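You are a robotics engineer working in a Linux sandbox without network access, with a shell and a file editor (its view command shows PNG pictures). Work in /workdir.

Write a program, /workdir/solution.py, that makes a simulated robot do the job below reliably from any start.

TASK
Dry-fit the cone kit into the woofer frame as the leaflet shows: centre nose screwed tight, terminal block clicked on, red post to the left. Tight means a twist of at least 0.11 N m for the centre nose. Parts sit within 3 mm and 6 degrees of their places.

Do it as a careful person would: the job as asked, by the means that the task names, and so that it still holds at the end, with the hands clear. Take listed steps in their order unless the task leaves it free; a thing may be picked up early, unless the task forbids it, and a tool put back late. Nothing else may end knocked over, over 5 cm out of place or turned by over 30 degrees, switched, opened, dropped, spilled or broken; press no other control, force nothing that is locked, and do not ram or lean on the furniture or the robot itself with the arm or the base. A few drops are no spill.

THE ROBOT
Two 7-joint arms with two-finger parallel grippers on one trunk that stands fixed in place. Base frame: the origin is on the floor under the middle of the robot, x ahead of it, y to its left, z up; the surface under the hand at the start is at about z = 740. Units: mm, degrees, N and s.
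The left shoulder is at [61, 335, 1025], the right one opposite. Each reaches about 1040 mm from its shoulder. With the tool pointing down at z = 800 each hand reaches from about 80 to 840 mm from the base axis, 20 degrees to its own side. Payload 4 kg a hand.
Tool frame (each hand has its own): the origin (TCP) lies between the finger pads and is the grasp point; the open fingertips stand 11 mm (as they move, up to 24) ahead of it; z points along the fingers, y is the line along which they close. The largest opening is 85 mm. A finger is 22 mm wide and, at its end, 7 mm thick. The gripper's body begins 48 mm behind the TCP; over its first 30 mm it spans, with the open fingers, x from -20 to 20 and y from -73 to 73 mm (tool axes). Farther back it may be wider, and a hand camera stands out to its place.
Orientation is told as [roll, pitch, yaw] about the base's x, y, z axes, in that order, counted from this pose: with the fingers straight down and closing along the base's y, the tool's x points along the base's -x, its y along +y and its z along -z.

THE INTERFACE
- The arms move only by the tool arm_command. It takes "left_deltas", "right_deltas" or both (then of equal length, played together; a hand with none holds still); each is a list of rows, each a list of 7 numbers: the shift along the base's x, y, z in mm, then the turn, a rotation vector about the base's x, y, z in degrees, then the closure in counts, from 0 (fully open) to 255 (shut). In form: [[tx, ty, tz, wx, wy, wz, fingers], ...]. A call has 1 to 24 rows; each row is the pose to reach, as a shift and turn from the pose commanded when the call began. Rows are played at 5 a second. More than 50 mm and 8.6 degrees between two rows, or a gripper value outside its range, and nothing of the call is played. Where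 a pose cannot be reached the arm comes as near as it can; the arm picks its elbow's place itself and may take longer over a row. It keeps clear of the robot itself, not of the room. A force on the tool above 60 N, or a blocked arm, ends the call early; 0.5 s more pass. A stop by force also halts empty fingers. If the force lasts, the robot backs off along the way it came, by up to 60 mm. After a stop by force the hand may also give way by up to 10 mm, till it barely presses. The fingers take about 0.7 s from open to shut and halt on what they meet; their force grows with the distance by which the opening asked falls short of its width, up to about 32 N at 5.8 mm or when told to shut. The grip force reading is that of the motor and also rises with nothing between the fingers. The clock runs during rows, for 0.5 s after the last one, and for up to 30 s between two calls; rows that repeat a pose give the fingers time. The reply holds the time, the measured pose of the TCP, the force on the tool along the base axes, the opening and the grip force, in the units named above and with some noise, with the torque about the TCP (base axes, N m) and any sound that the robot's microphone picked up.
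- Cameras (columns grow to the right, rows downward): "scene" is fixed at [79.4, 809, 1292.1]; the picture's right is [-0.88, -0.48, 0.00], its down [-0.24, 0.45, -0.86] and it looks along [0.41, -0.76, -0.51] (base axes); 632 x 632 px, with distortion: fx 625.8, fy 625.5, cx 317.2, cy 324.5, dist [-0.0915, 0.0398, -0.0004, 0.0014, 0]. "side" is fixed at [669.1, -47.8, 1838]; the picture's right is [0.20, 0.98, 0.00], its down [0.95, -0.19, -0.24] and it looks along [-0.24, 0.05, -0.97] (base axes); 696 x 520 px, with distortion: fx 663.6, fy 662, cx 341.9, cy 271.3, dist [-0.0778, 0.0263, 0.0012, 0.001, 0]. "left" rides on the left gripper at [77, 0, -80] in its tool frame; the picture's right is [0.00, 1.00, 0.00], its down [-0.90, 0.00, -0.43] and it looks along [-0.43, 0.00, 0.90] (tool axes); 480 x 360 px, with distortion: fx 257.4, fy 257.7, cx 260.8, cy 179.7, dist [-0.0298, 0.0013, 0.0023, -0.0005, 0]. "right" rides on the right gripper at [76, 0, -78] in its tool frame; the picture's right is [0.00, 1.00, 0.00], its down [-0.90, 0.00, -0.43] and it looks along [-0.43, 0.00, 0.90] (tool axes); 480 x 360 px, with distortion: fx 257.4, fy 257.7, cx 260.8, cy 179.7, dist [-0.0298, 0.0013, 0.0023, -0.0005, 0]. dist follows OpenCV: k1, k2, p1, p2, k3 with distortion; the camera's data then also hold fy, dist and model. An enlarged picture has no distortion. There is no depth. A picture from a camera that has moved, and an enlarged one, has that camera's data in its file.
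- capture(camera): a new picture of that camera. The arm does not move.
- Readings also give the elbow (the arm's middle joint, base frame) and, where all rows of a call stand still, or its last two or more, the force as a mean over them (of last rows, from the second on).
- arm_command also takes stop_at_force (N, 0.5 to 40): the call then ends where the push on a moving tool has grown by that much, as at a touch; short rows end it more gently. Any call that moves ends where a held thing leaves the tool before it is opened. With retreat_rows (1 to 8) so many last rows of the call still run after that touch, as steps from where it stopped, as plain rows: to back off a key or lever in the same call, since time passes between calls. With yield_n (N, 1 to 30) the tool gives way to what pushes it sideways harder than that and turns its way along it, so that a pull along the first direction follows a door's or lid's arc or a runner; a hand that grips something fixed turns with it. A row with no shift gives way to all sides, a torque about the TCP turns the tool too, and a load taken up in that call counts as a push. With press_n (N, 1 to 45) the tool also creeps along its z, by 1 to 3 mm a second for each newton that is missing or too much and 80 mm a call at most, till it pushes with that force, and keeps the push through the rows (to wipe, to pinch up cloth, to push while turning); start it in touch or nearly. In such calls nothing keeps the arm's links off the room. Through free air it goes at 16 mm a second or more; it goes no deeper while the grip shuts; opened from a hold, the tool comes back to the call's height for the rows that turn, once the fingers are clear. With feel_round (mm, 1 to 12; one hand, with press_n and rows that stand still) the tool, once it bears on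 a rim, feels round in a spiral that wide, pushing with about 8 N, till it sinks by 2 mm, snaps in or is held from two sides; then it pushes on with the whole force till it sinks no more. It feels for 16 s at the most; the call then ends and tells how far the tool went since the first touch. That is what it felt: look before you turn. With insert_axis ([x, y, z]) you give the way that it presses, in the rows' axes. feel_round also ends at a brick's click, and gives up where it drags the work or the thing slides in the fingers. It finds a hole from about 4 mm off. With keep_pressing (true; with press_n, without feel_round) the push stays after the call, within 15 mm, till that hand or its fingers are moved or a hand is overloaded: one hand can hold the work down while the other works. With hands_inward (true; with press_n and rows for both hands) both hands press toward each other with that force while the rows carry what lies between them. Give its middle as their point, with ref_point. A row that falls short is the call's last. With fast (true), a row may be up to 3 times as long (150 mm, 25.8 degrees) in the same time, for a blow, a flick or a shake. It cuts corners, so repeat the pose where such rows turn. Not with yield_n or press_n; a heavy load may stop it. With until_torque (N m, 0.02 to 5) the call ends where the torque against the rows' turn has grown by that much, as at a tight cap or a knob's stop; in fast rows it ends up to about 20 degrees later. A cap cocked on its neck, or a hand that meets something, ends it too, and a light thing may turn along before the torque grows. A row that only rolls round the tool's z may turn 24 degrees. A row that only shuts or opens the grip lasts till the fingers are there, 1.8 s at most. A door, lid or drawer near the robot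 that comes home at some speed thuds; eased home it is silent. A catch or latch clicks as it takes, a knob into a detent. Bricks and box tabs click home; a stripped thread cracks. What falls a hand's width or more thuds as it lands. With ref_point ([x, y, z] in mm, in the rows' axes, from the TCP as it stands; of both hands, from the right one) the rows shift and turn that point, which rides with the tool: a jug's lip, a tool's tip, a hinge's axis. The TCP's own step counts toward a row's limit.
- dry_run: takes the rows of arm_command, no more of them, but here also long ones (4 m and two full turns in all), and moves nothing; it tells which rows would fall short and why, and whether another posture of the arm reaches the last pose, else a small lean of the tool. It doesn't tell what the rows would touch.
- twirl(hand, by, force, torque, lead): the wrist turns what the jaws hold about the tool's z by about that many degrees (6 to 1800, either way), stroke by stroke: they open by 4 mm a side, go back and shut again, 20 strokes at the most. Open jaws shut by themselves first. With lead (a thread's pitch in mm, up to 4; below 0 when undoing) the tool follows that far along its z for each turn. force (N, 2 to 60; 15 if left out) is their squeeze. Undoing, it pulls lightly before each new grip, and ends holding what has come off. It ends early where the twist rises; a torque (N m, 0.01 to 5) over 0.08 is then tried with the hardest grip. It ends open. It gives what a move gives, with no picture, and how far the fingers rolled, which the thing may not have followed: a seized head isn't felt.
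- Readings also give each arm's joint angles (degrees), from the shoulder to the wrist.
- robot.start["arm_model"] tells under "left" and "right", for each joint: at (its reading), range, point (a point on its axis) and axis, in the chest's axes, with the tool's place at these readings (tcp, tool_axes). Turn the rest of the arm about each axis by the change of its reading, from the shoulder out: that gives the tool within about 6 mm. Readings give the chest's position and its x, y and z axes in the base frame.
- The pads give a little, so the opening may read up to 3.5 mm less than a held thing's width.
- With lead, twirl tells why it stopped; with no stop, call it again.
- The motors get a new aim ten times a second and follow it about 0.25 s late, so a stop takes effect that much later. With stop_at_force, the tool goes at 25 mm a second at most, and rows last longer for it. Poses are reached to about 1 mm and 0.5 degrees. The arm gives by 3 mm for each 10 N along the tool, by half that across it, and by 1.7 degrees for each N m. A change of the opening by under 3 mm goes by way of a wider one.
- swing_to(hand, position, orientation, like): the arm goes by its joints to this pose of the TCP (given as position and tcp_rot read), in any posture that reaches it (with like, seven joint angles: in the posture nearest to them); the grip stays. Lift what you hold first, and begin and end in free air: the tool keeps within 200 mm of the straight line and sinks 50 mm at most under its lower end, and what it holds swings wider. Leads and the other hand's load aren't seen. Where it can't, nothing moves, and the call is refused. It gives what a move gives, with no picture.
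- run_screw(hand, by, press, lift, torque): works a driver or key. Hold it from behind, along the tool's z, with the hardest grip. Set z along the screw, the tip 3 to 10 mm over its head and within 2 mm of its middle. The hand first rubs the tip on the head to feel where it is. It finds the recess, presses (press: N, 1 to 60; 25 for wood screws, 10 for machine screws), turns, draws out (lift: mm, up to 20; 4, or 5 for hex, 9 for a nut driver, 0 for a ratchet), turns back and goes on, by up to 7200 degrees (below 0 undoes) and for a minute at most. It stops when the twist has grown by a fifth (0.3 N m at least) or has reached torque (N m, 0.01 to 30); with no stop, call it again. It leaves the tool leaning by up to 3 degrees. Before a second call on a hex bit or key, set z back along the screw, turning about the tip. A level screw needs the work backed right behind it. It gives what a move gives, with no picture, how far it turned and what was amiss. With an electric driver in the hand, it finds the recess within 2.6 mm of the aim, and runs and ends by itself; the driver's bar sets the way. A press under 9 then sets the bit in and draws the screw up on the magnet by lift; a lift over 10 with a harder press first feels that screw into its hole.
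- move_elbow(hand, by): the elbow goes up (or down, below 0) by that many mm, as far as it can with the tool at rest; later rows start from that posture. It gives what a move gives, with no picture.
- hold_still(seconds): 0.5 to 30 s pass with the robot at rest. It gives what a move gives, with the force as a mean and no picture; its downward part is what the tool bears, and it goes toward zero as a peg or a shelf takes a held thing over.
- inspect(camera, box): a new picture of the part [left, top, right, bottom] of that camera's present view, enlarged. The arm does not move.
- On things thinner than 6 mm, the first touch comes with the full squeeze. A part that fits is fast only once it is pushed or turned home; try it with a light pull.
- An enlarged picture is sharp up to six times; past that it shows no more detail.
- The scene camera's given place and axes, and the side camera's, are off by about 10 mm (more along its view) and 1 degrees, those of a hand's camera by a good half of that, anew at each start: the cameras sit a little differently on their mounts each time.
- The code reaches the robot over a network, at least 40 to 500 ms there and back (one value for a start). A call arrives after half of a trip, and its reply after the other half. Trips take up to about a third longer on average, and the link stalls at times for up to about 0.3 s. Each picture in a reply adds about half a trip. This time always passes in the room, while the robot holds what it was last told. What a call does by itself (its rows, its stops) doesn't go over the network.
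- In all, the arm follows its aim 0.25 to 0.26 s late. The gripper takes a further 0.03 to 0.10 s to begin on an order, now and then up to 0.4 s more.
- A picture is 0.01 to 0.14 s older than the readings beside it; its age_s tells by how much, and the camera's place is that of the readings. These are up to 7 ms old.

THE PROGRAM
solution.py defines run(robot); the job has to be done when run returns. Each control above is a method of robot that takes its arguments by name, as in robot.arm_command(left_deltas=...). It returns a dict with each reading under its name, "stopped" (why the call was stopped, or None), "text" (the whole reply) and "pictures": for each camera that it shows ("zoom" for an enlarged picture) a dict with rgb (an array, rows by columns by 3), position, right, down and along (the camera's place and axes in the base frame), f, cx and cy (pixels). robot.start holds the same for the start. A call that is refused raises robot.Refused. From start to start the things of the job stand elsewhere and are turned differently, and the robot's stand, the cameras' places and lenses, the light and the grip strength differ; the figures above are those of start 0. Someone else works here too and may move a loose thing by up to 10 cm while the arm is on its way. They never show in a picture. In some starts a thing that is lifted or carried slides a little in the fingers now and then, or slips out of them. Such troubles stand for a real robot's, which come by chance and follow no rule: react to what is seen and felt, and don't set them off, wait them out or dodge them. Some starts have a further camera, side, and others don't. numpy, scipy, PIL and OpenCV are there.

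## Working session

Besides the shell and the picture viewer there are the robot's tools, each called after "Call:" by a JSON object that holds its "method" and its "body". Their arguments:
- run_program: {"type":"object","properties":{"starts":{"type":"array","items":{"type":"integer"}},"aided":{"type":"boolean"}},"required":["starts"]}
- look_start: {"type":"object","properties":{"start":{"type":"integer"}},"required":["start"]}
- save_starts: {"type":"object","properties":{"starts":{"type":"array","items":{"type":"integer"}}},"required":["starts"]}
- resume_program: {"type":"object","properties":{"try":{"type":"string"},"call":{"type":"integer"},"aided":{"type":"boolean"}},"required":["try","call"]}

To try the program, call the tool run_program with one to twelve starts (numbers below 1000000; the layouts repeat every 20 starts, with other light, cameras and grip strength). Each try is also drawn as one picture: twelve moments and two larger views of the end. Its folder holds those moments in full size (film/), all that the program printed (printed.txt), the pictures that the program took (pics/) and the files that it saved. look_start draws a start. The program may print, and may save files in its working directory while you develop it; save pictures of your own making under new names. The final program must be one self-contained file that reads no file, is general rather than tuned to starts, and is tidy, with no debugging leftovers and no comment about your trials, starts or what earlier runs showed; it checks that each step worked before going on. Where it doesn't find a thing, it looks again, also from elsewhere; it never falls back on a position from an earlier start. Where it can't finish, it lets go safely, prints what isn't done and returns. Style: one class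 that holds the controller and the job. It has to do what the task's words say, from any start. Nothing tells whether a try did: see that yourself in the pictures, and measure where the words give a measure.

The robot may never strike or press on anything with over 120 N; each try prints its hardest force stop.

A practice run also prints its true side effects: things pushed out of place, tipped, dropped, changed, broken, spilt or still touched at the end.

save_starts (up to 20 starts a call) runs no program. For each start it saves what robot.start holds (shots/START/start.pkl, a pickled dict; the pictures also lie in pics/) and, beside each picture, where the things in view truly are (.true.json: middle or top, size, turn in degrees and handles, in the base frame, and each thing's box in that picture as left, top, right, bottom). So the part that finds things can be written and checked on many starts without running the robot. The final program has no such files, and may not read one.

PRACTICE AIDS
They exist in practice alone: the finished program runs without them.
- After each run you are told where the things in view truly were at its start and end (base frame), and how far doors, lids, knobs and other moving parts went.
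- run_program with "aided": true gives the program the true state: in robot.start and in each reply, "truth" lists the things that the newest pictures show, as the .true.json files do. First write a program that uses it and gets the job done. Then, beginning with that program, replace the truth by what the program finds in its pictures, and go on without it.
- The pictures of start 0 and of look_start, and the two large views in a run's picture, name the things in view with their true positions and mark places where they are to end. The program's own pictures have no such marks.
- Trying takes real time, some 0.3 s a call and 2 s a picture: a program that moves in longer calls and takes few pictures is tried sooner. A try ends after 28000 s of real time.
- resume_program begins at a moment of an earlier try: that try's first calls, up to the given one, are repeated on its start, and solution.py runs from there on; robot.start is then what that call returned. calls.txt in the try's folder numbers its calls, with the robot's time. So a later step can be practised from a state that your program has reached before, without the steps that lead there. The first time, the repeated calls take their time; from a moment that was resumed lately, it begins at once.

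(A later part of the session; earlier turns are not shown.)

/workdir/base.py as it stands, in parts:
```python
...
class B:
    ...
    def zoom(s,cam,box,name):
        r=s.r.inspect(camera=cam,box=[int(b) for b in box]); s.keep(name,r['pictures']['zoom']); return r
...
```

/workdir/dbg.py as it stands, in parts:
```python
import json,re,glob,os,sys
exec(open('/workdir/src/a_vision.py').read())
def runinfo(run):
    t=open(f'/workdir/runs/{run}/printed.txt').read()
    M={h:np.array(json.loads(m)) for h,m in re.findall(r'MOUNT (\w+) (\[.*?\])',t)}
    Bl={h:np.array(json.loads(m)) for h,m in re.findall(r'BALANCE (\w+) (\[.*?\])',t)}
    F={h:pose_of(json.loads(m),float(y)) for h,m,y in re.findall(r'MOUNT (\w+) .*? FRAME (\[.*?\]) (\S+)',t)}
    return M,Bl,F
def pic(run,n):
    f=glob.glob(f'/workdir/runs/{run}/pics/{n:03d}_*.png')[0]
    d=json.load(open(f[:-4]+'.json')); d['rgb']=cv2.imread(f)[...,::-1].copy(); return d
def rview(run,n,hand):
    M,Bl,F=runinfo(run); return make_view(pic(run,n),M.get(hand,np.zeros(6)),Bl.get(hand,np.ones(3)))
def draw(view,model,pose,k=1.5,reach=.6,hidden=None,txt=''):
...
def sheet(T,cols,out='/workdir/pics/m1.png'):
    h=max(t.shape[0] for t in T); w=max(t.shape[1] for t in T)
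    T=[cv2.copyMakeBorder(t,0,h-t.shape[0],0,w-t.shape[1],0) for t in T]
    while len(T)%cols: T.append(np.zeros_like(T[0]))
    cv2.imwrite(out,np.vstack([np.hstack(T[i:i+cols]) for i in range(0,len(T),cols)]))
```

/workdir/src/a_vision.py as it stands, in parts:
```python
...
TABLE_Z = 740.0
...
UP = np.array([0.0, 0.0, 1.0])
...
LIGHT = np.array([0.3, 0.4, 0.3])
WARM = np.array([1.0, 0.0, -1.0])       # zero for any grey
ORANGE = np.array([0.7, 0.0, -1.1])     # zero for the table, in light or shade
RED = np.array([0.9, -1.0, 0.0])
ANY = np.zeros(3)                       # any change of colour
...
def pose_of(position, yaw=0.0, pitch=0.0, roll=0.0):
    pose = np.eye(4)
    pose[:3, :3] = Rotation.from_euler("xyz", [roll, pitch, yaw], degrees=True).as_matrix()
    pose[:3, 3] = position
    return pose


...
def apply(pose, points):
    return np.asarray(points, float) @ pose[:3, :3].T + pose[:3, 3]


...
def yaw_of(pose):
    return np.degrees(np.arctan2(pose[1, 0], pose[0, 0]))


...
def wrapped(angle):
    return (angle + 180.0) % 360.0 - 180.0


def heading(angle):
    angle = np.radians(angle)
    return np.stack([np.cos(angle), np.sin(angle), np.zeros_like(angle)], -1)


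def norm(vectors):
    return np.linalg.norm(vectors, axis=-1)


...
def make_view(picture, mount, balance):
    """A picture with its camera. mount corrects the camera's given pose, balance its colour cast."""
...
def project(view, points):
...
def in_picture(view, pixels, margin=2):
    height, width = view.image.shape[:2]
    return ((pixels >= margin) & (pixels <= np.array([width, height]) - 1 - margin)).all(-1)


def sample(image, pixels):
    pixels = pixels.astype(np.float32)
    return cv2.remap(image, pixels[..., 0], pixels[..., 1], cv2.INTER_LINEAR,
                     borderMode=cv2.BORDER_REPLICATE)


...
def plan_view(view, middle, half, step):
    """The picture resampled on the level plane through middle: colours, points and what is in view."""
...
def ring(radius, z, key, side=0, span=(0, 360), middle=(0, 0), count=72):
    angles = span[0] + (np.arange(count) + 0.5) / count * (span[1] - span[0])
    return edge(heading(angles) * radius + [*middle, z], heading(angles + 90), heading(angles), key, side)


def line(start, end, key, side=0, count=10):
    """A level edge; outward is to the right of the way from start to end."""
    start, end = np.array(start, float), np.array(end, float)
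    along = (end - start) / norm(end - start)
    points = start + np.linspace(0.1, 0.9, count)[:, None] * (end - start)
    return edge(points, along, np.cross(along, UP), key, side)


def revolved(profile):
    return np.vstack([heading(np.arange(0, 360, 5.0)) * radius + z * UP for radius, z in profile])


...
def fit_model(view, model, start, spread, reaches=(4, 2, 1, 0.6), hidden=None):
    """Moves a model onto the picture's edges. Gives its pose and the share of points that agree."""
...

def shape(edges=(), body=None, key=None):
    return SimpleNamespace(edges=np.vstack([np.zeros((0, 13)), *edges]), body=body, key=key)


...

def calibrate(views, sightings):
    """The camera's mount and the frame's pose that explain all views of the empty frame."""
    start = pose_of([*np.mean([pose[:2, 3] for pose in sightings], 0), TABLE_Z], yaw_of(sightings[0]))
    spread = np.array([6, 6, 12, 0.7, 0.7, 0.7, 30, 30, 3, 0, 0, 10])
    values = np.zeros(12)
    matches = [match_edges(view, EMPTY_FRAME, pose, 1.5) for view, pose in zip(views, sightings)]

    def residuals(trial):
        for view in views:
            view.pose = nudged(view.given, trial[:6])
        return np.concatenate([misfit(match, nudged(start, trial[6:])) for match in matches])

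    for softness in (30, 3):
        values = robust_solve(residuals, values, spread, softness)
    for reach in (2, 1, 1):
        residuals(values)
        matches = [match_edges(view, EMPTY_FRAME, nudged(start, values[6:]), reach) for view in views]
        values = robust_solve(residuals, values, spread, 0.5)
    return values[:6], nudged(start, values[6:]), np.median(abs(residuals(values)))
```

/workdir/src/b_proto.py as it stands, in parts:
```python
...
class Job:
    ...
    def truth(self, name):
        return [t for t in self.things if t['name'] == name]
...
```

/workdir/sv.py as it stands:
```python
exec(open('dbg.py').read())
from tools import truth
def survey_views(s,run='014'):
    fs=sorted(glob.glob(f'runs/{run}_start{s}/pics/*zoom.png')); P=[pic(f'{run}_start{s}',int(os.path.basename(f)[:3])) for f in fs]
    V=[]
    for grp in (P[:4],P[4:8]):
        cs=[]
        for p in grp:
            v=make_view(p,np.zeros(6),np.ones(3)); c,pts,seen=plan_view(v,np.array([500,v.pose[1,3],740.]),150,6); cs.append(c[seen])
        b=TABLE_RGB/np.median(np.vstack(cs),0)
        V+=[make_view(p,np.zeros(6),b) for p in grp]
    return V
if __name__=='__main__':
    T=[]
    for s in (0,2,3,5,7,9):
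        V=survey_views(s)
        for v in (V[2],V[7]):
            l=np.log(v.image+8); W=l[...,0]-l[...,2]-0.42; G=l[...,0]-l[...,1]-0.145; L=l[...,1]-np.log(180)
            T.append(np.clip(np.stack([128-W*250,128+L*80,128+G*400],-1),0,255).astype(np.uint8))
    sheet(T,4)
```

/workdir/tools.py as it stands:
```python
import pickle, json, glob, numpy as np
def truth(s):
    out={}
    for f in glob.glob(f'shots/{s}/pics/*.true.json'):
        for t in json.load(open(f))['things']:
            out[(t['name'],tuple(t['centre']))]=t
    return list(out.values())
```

View /workdir/pics/m1.png

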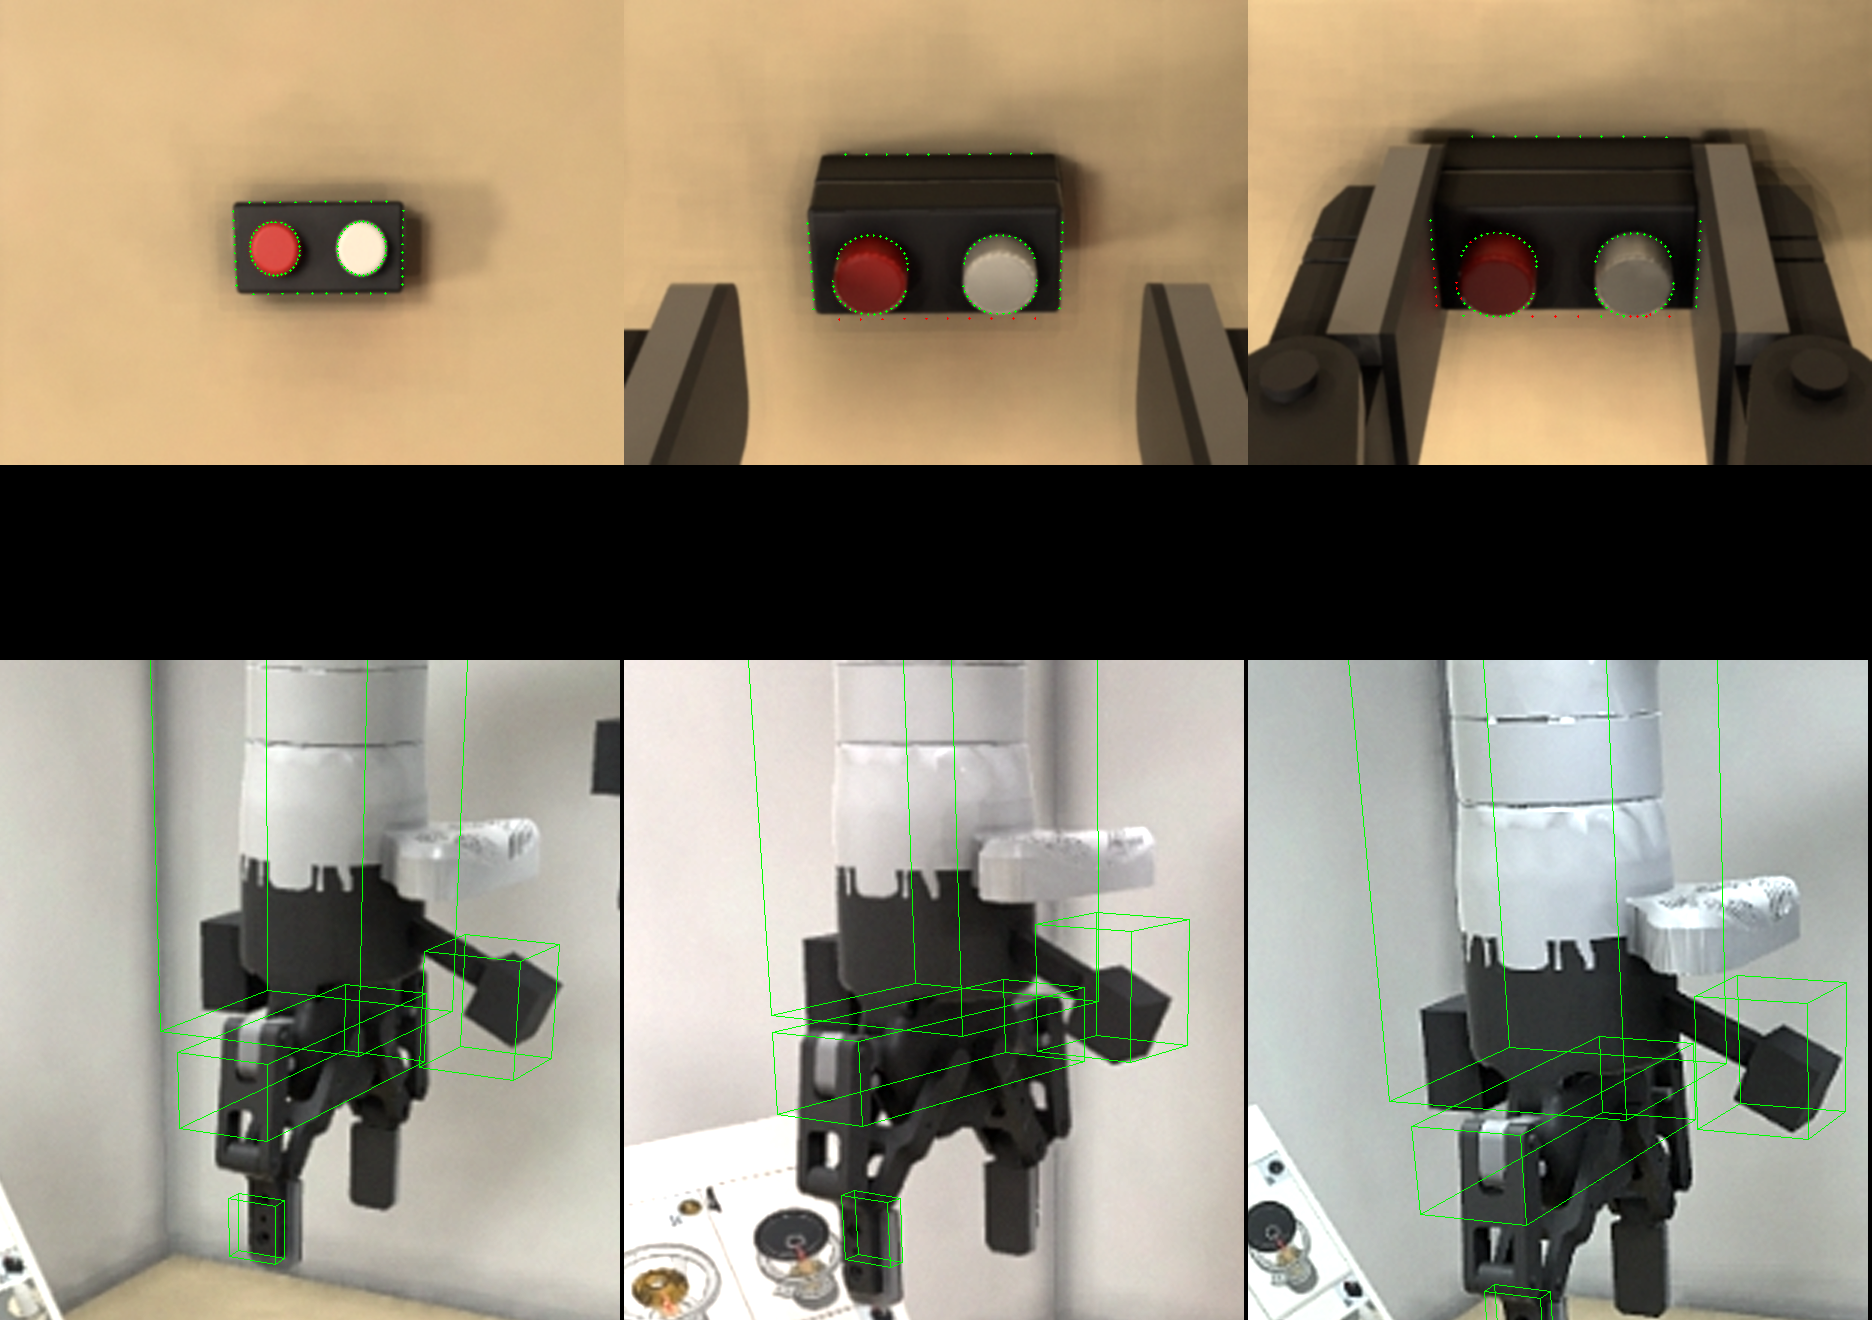

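```bash
cd /workdir; python - <<'EOF'
s=open('src/a_vision.py').read()
head=s[:s.index('def shape(')]
open('src/p1.py','w').write(head)
EOF
cat > src/p2.py <<'EOF'
def shape(edges=(), body=None, key=None):
    return SimpleNamespace(edges=np.vstack([np.zeros((0, 13)), *edges]), body=body, key=key)


# ---------------------------------------------------------------- the frame, the leaflet and the kit

RIM_RADIUS, RIM_Z = 79.0, 78.0
PIN_RADIUS, TAB_Z = 95.5, 71.5
ARC_INNER, ARC_OUTER, ARC_HALF_ANGLE = 64.2, 75.5, 42.3
ARC_MIDDLE = (ARC_INNER + ARC_OUTER) / 2
LEAFLET_HALF_WIDTH, LEAFLET_SLOPE = 210.0, np.array([193.0, 0.0, 265.0])


def cuboid(low, high, step=8.0):
    ticks = [np.linspace(a, b, int((b - a) / step) + 2) for a, b in zip(low, high)]
    return np.stack(np.meshgrid(*ticks), -1).reshape(-1, 3)


def frame_shape(empty):
    """The frame, with its tab toward -x."""
    corners = [(-80, 16.8, TAB_Z), (-105, 16.8, TAB_Z), (-105, -16.8, TAB_Z), (-80, -16.8, TAB_Z)]
    edges = [ring(RIM_RADIUS, RIM_Z, WARM, span=(-165, 165), count=110)]
    for start, end in zip(corners, corners[1:]):
        edges += [line(start, end, WARM, -1, 12), line(start - 2 * UP, end - 2 * UP, WARM, 1, 12)]
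    for angle in range(0, 360, 60) if empty else ():
        window = (angle + 11, angle + 49)
        edges += [ring(63.15, 71, -WARM, -1, window, count=14), ring(63.15, 73.3, -WARM, 1, window, count=14)]
    return shape(edges)


def arc_shape():
    """A gasket, bulging toward +x; the origin is under the middle of its strip."""
    edges, span, middle = [], (-ARC_HALF_ANGLE + 1, ARC_HALF_ANGLE - 1), (-ARC_MIDDLE, 0)
    for z, side in ((10, -1), (0, 1)):
        edges += [ring(ARC_OUTER, z, -ORANGE, side, span, middle, 30),
                  ring(ARC_INNER, z, ORANGE, -side, span, middle, 30)]
        for angle, radii in ((ARC_HALF_ANGLE, (ARC_OUTER, ARC_INNER)), (-ARC_HALF_ANGLE, (ARC_INNER, ARC_OUTER))):
            edges.append(line(*(heading(angle) * radius + [*middle, z] for radius in radii), -ORANGE, side))
    return shape(edges)


def block_shape():
    """The terminal block, with its red post toward +y."""
    edges = []
    for z, post_z, side in ((15.6, 20.3, -1), (0, 16.3, 1)):
        corners = [(7.8, -15.7, z), (7.8, 15.7, z), (-7.8, 15.7, z), (-7.8, -15.7, z), (7.8, -15.7, z)]
        edges += [line(start, end, LIGHT, side) for start, end in zip(corners, corners[1:])]
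        edges += [ring(4.5, post_z, -RED, side, middle=(0, 8), count=36),
                  ring(4.5, post_z, -LIGHT, side, middle=(0, -8), count=36)]
    return shape(edges)


def kit_part(model, body, colour, area, **measures):
    """A part: its edge model, points on its surface, the test for its colour and its area seen from above.

    Among the measures, width is what the fingers grip, tips their height over the foot and spare their
    extra opening. entry and seat are the foot's heights where it meets the work and where it is home.
    closing, for a part that is not round, is the bearing along which the fingers close.
    """
    defaults = {"closing": None, "squeeze": 7.0, "height": body[:, 2].max(), "radius": norm(body[:, :2]).max()}
    return SimpleNamespace(model=model, body=body, colour=colour, area=area, **{**defaults, **measures})


EMPTY_FRAME, FRAME, ARC = frame_shape(True), frame_shape(False), arc_shape()
FRAME_BODY = np.vstack([revolved([(RIM_RADIUS, RIM_Z), (RIM_RADIUS, 70), (60, 50), (45, 30), (45, 10), (5, 84)]),
                        cuboid((-105, -17, 70), (-79, 17, 78))])
COIL_BODY = revolved([(13.9, 0), (13.9, 12), (13.3, 35), (13.2, 58)])
NOSE_BODY = revolved([(11.3, 0), (11.3, 23), (10.6, 28), (8.6, 33), (5.2, 38), (1.4, 41)])
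KIT = {
    "voice coil": kit_part(
        shape([ring(11.8, 58, LIGHT)], COIL_BODY, -ORANGE), COIL_BODY, "orange", (400, 2400),
        width=26.6, tips=42, spare=16, entry=71, seat=12),
    "spider ring": kit_part(
        shape([ring(14.2, 12, LIGHT), ring(16.3, 12, -LIGHT)], revolved([(36, 0), (36, 2.5)]), -ORANGE),
        revolved([(36, 0), (36, 2.5), (16.3, 12)]), "yellow", (1800, 5500),
        width=32.6, tips=5, spare=14, entry=70, seat=36),
    "woofer cone": kit_part(
        shape([], revolved([(72, 25), (72, 26.5)]), LIGHT),
        revolved([(16.3, 0), (72, 25), (72, 26.5), (58, 30)]), "black", (9000, 21000),
        width=32.8, tips=10.5, spare=7, entry=70, seat=48),
    "treble cone": kit_part(
        shape([ring(26.0, 20, -LIGHT), ring(14.1, 10, LIGHT)]),
        revolved([(15.3, 0), (15.3, 10), (26, 20)]), "cream", (900, 4200),
        width=51, tips=9, spare=16, squeeze=6, entry=70, seat=64),
    "centre nose": kit_part(
        shape([], NOSE_BODY, ANY), NOSE_BODY, "grey", (90, 1100),
        width=22.4, tips=16, spare=16, entry=84, seat=72),
    "gasket arc": kit_part(
        ARC, ARC.edges[:, :3], "orange", (800, 2400),
        width=13, tips=4.8, spare=14, entry=78, seat=75, closing=0),
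    "terminal block": kit_part(
        block_shape(), cuboid((-8, -16, 0), (8, 16, 20.3)), "red and black", (300, 1300),
        width=31.9, tips=4.5, spare=14, entry=78, seat=71.5, closing=90),
}


# ---------------------------------------------------------------- finding things

def disc(radius):
    return cv2.getStructuringElement(cv2.MORPH_ELLIPSE, (2 * max(int(round(radius)), 1) + 1,) * 2)


def colour_masks(view):
    """Which pixels have the table's colour, and which that of each kind of part."""
    red, green, blue = np.moveaxis(np.log(view.image + 8), -1, 0)
    warm, ruddy, light = red - blue - 0.42, red - green - 0.145, green - np.log(180)
    scale = view.focal[0] / (view.pose[2, 3] - TABLE_Z)
    table = (abs(warm) < 0.15) & (abs(ruddy) < 0.1) & (light > -1.1)
    smooth = cv2.GaussianBlur(light, (0, 0), max(0.5, 0.5 * scale))
    sharp = np.hypot(*np.gradient(smooth)) * scale > 0.028
    plain = cv2.erode(np.uint8(table), disc(4 * scale)) > 0
    masks = {
        "orange": (warm > 0.2) & (ruddy > 0.14),
        "yellow": (warm > 0.35) & (ruddy < 0.2 * warm),
        "black": (warm < -0.22) & (light < -0.4),
        "cream": cv2.morphologyEx(np.uint8(sharp & plain), cv2.MORPH_CLOSE, disc(6 * scale)),
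        "grey": (cv2.GaussianBlur(warm, (0, 0), scale) < -0.1),
        "red and black": (warm < -0.15) | (ruddy > 0.3) | (light < -1.1),
        "table": table}
    return {colour: np.uint8(mask) for colour, mask in masks.items()}


def on_level(view, pixels, z):
    """The points at height z that are seen at these pixels of a picture without distortion."""
    rays = np.append((pixels - view.centre) / view.focal, np.ones_like(pixels[..., :1]), -1) @ view.pose[:3, :3].T
    return view.pose[:3, 3] + rays * (z - view.pose[2, 3]) / rays[..., 2:]


def blobs(view, masks, part, table_z):
    """The outlines of patches that have the part's colour and size and lie on the table."""
    scale = view.focal[0] / (view.pose[2, 3] - table_z)
    for contour in cv2.findContours(masks[part.colour], cv2.RETR_LIST, cv2.CHAIN_APPROX_NONE)[0]:
        pixels = contour[:, 0].astype(float)
        if len(pixels) < 8 or cv2.contourArea(contour, True) > 0 or not in_picture(view, pixels).all():
            continue
        points = on_level(view, pixels, table_z + part.height / 2)
        if not part.area[0] < cv2.contourArea(np.float32(points[:, :2])) < part.area[1]:
            continue
        patch = cv2.drawContours(np.zeros_like(masks["table"]), [contour], -1, 1, -1)
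        around = cv2.dilate(patch, disc(12 * scale)) > cv2.dilate(patch, disc(4 * scale))
        if masks["table"][around].mean() > 0.55:
            yield points


def find_parts(view, name, table_z, hidden=None):
    """The parts of that name that stand on the table in this view, as pairs of pose and quality."""
    part, found = KIT[name], []
    for points in blobs(view, colour_masks(view), part, table_z):
        middle, size, turn = cv2.minAreaRect(np.float32(points[:, :2]))
        if part.closing is None:
            starts = [pose_of(np.array([*middle, table_z]) + shift)
                      for shift in (np.zeros(3), *(5 * heading(np.arange(0, 360, 60.0))))]
        else:
            inset = (part.body.min(0) + part.body.max(0)) / 2 * [1, 1, 0]
            starts = [pose_of([*middle, table_z], turn + 90 * (size[0] > size[1]) + flip) @ pose_of(-inset)
                      for flip in (-15, 0, 15, 165, 180, 195)]
        spread = [8, 8, ZFREE, 0, 0, 0 if part.closing is None else 10]
        found.append(max((fit_model(view, part.model, start, spread, (5, 3, 1.5, 0.8), hidden) for start in starts),
                         key=lambda fit: fit[1]))
    return found


def find_frame(view, middle, half, model, scales=(1.0,)):
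    """The frame's pose and quality. Its rim is a band that lacks the table's colour, with table round it."""
    step = 2.0
    colours, points, seen = plan_view(view, middle + RIM_Z * UP, half + 90, step)
    warm = np.log((colours[..., 0] + 8) / (colours[..., 2] + 8)) - 0.42
    table = np.where(seen, np.clip(1.6 - abs(warm) / 0.16, 0, 1), 0.5).astype(np.float32)
    radius = np.hypot(*np.meshgrid(*[np.arange(-100, 101, step)] * 2))
    best, spot = -np.inf, None
    for scale in scales:
        band, outside = ((radius > low * scale) & (radius < high * scale) for low, high in ((70, 78), (80, 87)))
        score = cv2.filter2D(table, -1, np.float32(outside / outside.sum() - band / band.sum()))
        score[abs(points - middle)[..., :2].max(-1) > half] = -1
        if score.max() > best:
            best, eye = score.max(), view.pose[:3, 3]
            spot = eye + (points[np.unravel_index(score.argmax(), score.shape)] - eye) / scale
    spread = [5, 5, 10 * (len(scales) > 1), 0, 0, 5]
    pose, quality = max((fit_model(view, model, pose_of(spot - RIM_Z * UP, yaw), spread)
                         for yaw in (0, -7, 7, -14, 14, -21, 21)), key=lambda fit: fit[1])
    return pose, min(quality, best + 0.2)


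def find_leaflet(views, frame):
    """The pose of the middle of the leaflet's foot: a grey board behind the frame. None without one."""
    across = np.linspace(-195, 195, 14)[:, None] * [0, 1, 0]
    rising = np.linspace(0.05, 0.3, 5)[:, None] * LEAFLET_SLOPE
    inside, outside = (np.vstack([across + [margin, 0, 0], *(rising + [0, side * (LEAFLET_HALF_WIDTH - margin), 0]
                                                             for side in (1, -1))]) for margin in (6, -6))
    tables = [np.float32(colour_masks(view)["table"]) for view in views]

    def contrast(spots, yaw):
        total, count = 0.0, 1e-6
        for view, table in zip(views, tables):
            first, second = (project(view, spots[:, None] + apply(pose_of([0, 0, 0], yaw), points))
                             for points in (inside, outside))
            seen = in_picture(view, first) & in_picture(view, second)
            total, count = total + seen * (sample(table, second) - sample(table, first)), count + seen
        return (total / count).mean(1)

    spots = cuboid(frame[:3, 3] + [100, -260, 0], frame[:3, 3] + [380, 260, 0], 6.0)[::2]
    scores = {yaw: contrast(spots, yaw) for yaw in range(-12, 13, 2)}
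    yaw = max(scores, key=lambda turn: scores[turn].max())
    print('leaflet', scores[yaw].max().round(2))
    return pose_of(spots[scores[yaw].argmax()], yaw) if scores[yaw].max() > 0.4 else None


EOF
python - <<'EOF'
s=open('/workdir/src/a_vision.py').read()
open('/workdir/src/p2.py','a').write(s[s.index('def calibrate('):])
EOF
cat > t_find.py <<'EOF'
import time
from sv import *
exec(open('src/p1.py').read()); ZFREE=10; exec(open('src/p2.py').read())
for s in map(int,sys.argv[1:]):
    V=survey_views(s); tr=truth(s); t0=time.process_time()
    fr=sorted([find_frame(v,np.array([500,0,740.]),200,EMPTY_FRAME,(.95,.975,1,1.025,1.05)) for v in V],key=lambda f:-f[1])
    t1=time.process_time()
    F=fr[0][0].copy(); F[2,3]=740
    L=find_leaflet(V,F); t2=time.process_time()
    print(s,'frame',[(f[0][:3,3].round().tolist(),round(f[1],2)) for f in fr[:4]],[ (t['centre'],t['yaw']) for t in tr if t['name'] in('woofer frame','leaflet')],None if L is None else (apply(L,[96,0,0]).round(),round(yaw_of(L))))
    for name in KIT:
        good=[];bad=[]
        T=[t for t in tr if t['name']==name]; hit=[[] for t in T]
        for v in V:
            for p,q in find_parts(v,name,740.):
                c=apply(p,[-8.5*(name=='gasket arc'),0,0]); d=[norm(c[:2]-t['centre'][:2]) for t in T]; i=int(np.argmin(d))
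                if d[i]<22 and (KIT[name].closing is None or abs(wrapped(yaw_of(p)-T[i]['yaw']-90))<10): hit[i].append(round(q,2))
                else: bad.append((p[:2,3].round().tolist(),round(q,2)))
        print('   ',name,[sorted(map(float,h))[::-1] for h in hit],'BAD',[(b[0],float(b[1])) for b in bad if b[1]>.3])
    print('   times',round(t1-t0,1),round(t2-t1,1),round(time.process_time()-t2,1))
EOF
python t_find.py 0 2 6
```

```text
leaflet 0.96
0 frame [([478.0, 57.0, 734.0], np.float64(0.96)), ([478.0, 57.0, 734.0], np.float64(0.92)), ([473.0, 53.0, 728.0], np.float64(0.59)), ([473.0, 53.0, 725.0], np.float64(0.57))] [([466.0, 60.0, 782.0], -90.0), ([799.0, 97.0, 873.0], -95.0)] (array([793.,  86., 740.]), -6)
    voice coil [[0.97, 0.96, 0.94, 0.92]] BAD []
    spider ring [[0.88, 0.84]] BAD []
    woofer cone [[0.9, 0.67]] BAD []
    treble cone [[1.0, 1.0]] BAD []
    centre nose [[0.78, 0.51]] BAD [([556.0, 601.0], 0.6), ([558.0, 605.0], 0.58), ([222.0, 312.0], 0.35), ([634.0, -338.0], 0.44), ([628.0, -307.0], 0.59), ([637.0, -338.0], 0.53)]
    gasket arc [[1.0, 1.0], [1.0, 1.0], [1.0, 1.0, 1.0, 1.0], [1.0, 1.0]] BAD []
    terminal block [[0.96, 0.94, 0.91]] BAD [([605.0, -8.0], 0.34)]
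   times 2.4 6.0 12.1
leaflet 0.8
2 frame [([581.0, 51.0, 751.0], np.float64(0.67)), ([581.0, 51.0, 747.0], np.float64(0.64)), ([575.0, 56.0, 735.0], np.float32(0.64)), ([577.0, 57.0, 722.0], np.float32(0.46))] [([566.0, 60.0, 782.0], -90.0), ([834.0, 122.0, 873.0], -92.0)] (array([842., 116., 740.]), -2)
    voice coil [[1.0, 0.99]] BAD []
    spider ring [[0.96, 0.96, 0.72, 0.72]] BAD []
    woofer cone [[0.96, 0.72]] BAD []
    treble cone [[1.0, 1.0]] BAD []
    centre nose [[0.79]] BAD [([676.0, -113.0], 0.5)]
    gasket arc [[1.0, 1.0, 1.0, 0.99], [1.0, 1.0], [1.0, 1.0], [1.0, 1.0]] BAD []
    terminal block [[0.98]] BAD []
   times 2.6 5.5 8.8
leaflet 0.76
6 frame [([432.0, 13.0, 743.0], np.float64(0.82)), ([434.0, 12.0, 742.0], np.float32(0.77)), ([434.0, 12.0, 742.0], np.float32(0.61)), ([433.0, 13.0, 744.0], np.float64(0.57))] [([416.0, 10.0, 782.0], -90.0)] (array([771.,  29., 740.]), 4)
    voice coil [[0.97]] BAD []
    spider ring [[0.91, 0.81]] BAD []
    woofer cone [[1.0, 1.0]] BAD []
    treble cone [[1.0, 1.0, 1.0, 1.0]] BAD [([314.0, 569.0], 0.31), ([586.0, -289.0], 0.32)]
    centre nose [[0.86, 0.83, 0.74, 0.71]] BAD [([517.0, 584.0], 0.57), ([511.0, 580.0], 0.57), ([609.0, -255.0], 0.5), ([617.0, -250.0], 0.61), ([617.0, -251.0], 0.57)]
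    gasket arc [[1.0], [1.0], [1.0, 1.0], [1.0, 1.0]] BAD []
    terminal block [[0.98, 0.97, 0.97]] BAD []
   times 2.3 5.1 8.6
```

```bash
cd /workdir; cat > o4.py <<'EOF'
from sv import *
exec(open('src/p1.py').read()); ZFREE=10; exec(open('src/p2.py').read())
R='007_start0'; M,Bl,F=runinfo(R)
fs=sorted(glob.glob(f'runs/{R}/pics/*zoom.png'))[:10]; ns=[int(os.path.basename(f)[:3]) for f in fs]
base=EMPTY_FRAME.edges[110:]
for zb in (78,74,72,70,68):
    EMPTY_FRAME=shape([ring(RIM_RADIUS, RIM_Z, WARM,-1, span=(-165, 165), count=110),ring(RIM_RADIUS, zb, WARM,1, span=(-165, 165), count=110),base])
    for h,nn in (('right',ns[:5]),('left',ns[5:])):
        V=[rview(R,n,h) for n in nn]
        S=[fit_model(v,EMPTY_FRAME,F[h],[5,5,10,1,1,5])[0] for v in V]
        m,f,e=calibrate(V,S); print(zb,h,m.round(2),f[:3,3].round(2),round(e,3))
T=[]
for n in (5,6,8,9,13,14,16,17):
    pass
V=survey_views(0)
v=V[2]; 
for p,h in ((pic('014_start0',8),'left'),(pic('014_start0',9),'left')):
    v=make_view(p,M[h],Bl[h]); T.append(draw(v,shape([ring(79,78,WARM),ring(79,70,WARM,1)]),F[h],k=2.5)[:700])
for n in (290,): 
    v=rview('011_start0',295,'right')
sheet(T,2)
EOF
python o4.py
```

```text
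Traceback (most recent call last):
  File "/workdir/o4.py", line 11, in <module>
    m,f,e=calibrate(V,S); print(zb,h,m.round(2),f[:3,3].round(2),round(e,3))
          ~~~~~~~~~^^^^^
  File "<string>", line 221, in calibrate
  File "<string>", line 216, in robust_solve
  File "<string>", line 218, in residuals
  File "<string>", line 207, in misfit
AttributeError: 'NoneType' object has no attribute 'view'
```

```bash
cd /workdir; ls runs/007_start0/pics | grep png | head -16 | tr '\n' ' '; head -30 runs/007_start0/printed.txt | cut -c1-150; ls runs/00[56]_start0/pics | grep png | head -16 | tr '\n' ' '
```

```text
128_left.png 129_right.png 135_zoom.png 140_zoom.png 142_right.png 145_zoom.png 150_zoom.png 155_zoom.png 159_zoom.png 164_zoom.png 169_zoom.png 173_zoom.png 178_zoom.png 180_right.png 183_zoom.png 188_zoom.png BALANCE left [1.176, 1.186, 1.143]
MOUNT left [-0.721, 6.154, -2.139, 0.109, 0.089, -0.825] FRAME [480.46, 61.15, 739.52] -0.04
BALANCE right [1.575, 1.509, 1.362]
MOUNT right [4.54, 2.214, -15.078, 0.139, 0.181, 0.144] FRAME [479.3, 59.04, 738.9] -0.03
treble cone seen [548.41 -85.89 738.9 ] 0.0 from [548.  -85.  738.9] 0.0 q 1.0
  last look [ 0.92 -0.44  0.  ] 0.0 q 0.05
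MOVED {'name': 'treble cone', 'centre': [553.0, -139.0, 750.0], 'size': [52.0, 49.0, 20.0], 'yaw': 112.0, 'tilt': 0, 'foot_top_z': [740.0, 760.0]}
treble cone seen [ 552.99 -140.06  738.9 ] -158.0 from [ 553.  -139.   738.9] -158.0 q 1.0
  last look [-0.24 -0.31  0.  ] 0.0 q 1.0
 down t 177.8 [551.0, -141.3, 767.8] [0.2, 0.1, -30.0] F [0.0, 0.0, -0.3] M [0.01, -0.02, 0.01] w 68.1 0.0 el -326.1 q7 101.3  
  settled [-0.21 -0.26  0.3 ] 1
 shut t 180.9 [553.1, -139.8, 767.2] [0.2, 0.1, -30.0] F [0.15, 0.05, 0.03] M [-0.01, 0.01, 0.01] w 49.6 17.9 el -327.6 q7 101.4  
  held [-0.08 -0.38 28.3 ]
  inhand table q 0.75 tool dxyz [ 0.47 -0.8  -0.  ] rot [ 0.  0. -0.]
 lifted t 183.3 [554.3, -140.2, 866.9] [0.2, 0.1, -30.0] F [0.6, -1.1, -0.4] M [-0.01, 0.04, -0.01] w 49.6 18.1 el -338.3 q7 105.8  
 over t 186.2 [478.6, 59.4, 867.8] [0.4, 0.1, -90.0] F [-0.5, -0.6, -0.3] M [-0.02, -0.02, 0.02] w 49.6 18.7 el -176.6 q7 34.6  
  inhand over q 0.83 tool dxyz [-0.97  0.19 -0.  ] rot [-0. -0.  0.]
  settled [ 0.2   0.02 -0.2 ] 1
 inserted t 189.8 [479.4, 59.7, 831.3] [-0.1, -0.1, -90.0] F [0.2, 0.1, 0.2] M [0.01, -0.01, 0.0] w 49.0 17.6 el -168.8 q7 34.0 stopped in row 4 (righ
  foot at [ 0.1   0.58 64.1 ]
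 still t 190.8 [478.6, 59.3, 831.2] [-0.1, -0.1, -90.0] F [0.19, 0.16, 0.14] M [0.03, 0.02, 0.0] w 49.0 18.1 el -167.8 q7 34.0  
  inhand seated q 0.91 tool dxyz [-1.21 -0.04 -0.  ] rot [-0.  0.  0.]
TRUTH [('voice coil', [480.0, 60.0, 781.0], 116.0, 0, [752.0, 810.0]), ('spider ring', [480.0, 61.0, 782.0], -3.0, 0, [776.0, 788.0]), ('woofer cone',
centre nose seen [ 657.51 -268.69  738.9 ] 0.0 from [ 660.  -270.   738.9] 0.0 q 0.21
  last look [ 2.14 -2.89  0.  ] 0.0 q 0.26
MOVED {'name': 'centre nose', 'centre': [660.0, -270.0, 760.0], 'size': [23.0, 23.0, 41.0], 'yaw': 178.0, 'tilt': 0, 'foot_top_z': [740.0, 781.0]}
centre nose seen [ 658.33 -268.34  738.9 ] -92.0 from [ 660.  -270.   738.9] -92.0 q 0.31
  last look [ 1.67 -2.91  0.  ] 0.0 q 0.32
MOVED {'name': 'centre nose', 'centre': [660.0, -270.0, 760.0], 'size': [23.0, 23.0, 41.0], 'yaw': 178.0, 'tilt': 0, 'foot_top_z': [740.0, 781.0]}
centre nose seen [ 656.8  -270.24  738.9 ] -92.0 from [ 660.  -270.   738.9] -92.0 q 0.31
000_left.png 000_right.png 000_scene.png 000_side.png 005_zoom.png 007_zoom.png 010_zoom.png 012_zoom.png 015_zoom.png 020_zoom.png 023_zoom.png 025_zoom.png 028_zoom.png 030_zoom.png 034_zoom.png 045_zoom.png 
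```

```bash
cd /workdir; grep -l "^cal" runs/*/printed.txt; sed -i "s/R='007_start0'/R='005_start0'/" o4.py; ls runs/006_start0/pics | grep png | head -16 | tr '\n' ' '; python o4.py
```

```text
runs/005_start0/printed.txt
128_left.png 129_right.png 135_zoom.png 140_zoom.png 141_side.png 144_zoom.png 149_zoom.png 150_side.png 153_zoom.png 158_zoom.png 159_side.png 162_zoom.png 167_zoom.png 168_side.png 171_zoom.png 175_zoom.png 78 right [  4.54   2.21 -15.08   0.14   0.18   0.14] [479.3   59.04 738.51] 0.239
78 left [-0.72  6.16 -2.14  0.11  0.09 -0.83] [480.46  61.15 739.52] 0.17
74 right [  4.58   2.24 -15.45   0.12   0.19   0.11] [479.33  59.01 738.88] 0.226
74 left [-0.61  6.06 -2.04  0.1   0.07 -0.81] [480.43  61.12 739.38] 0.175
72 right [  4.72   2.15 -15.78   0.08   0.17   0.09] [479.37  59.   739.19] 0.247
72 left [-0.57  6.05 -1.98  0.11  0.06 -0.8 ] [480.41  61.12 739.31] 0.171
70 right [ 4.920e+00  1.960e+00 -1.614e+01  1.000e-02  1.500e-01  7.000e-02] [479.41  58.96 739.51] 0.281
70 left [-0.54  6.05 -1.93  0.11  0.06 -0.8 ] [480.4   61.11 739.27] 0.171
68 right [ 5.000e+00  1.910e+00 -1.627e+01 -1.000e-02  1.400e-01  7.000e-02] [479.42  58.95 739.62] 0.301
68 left [-0.54  6.06 -1.93  0.11  0.06 -0.8 ] [480.4   61.12 739.27] 0.171
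```

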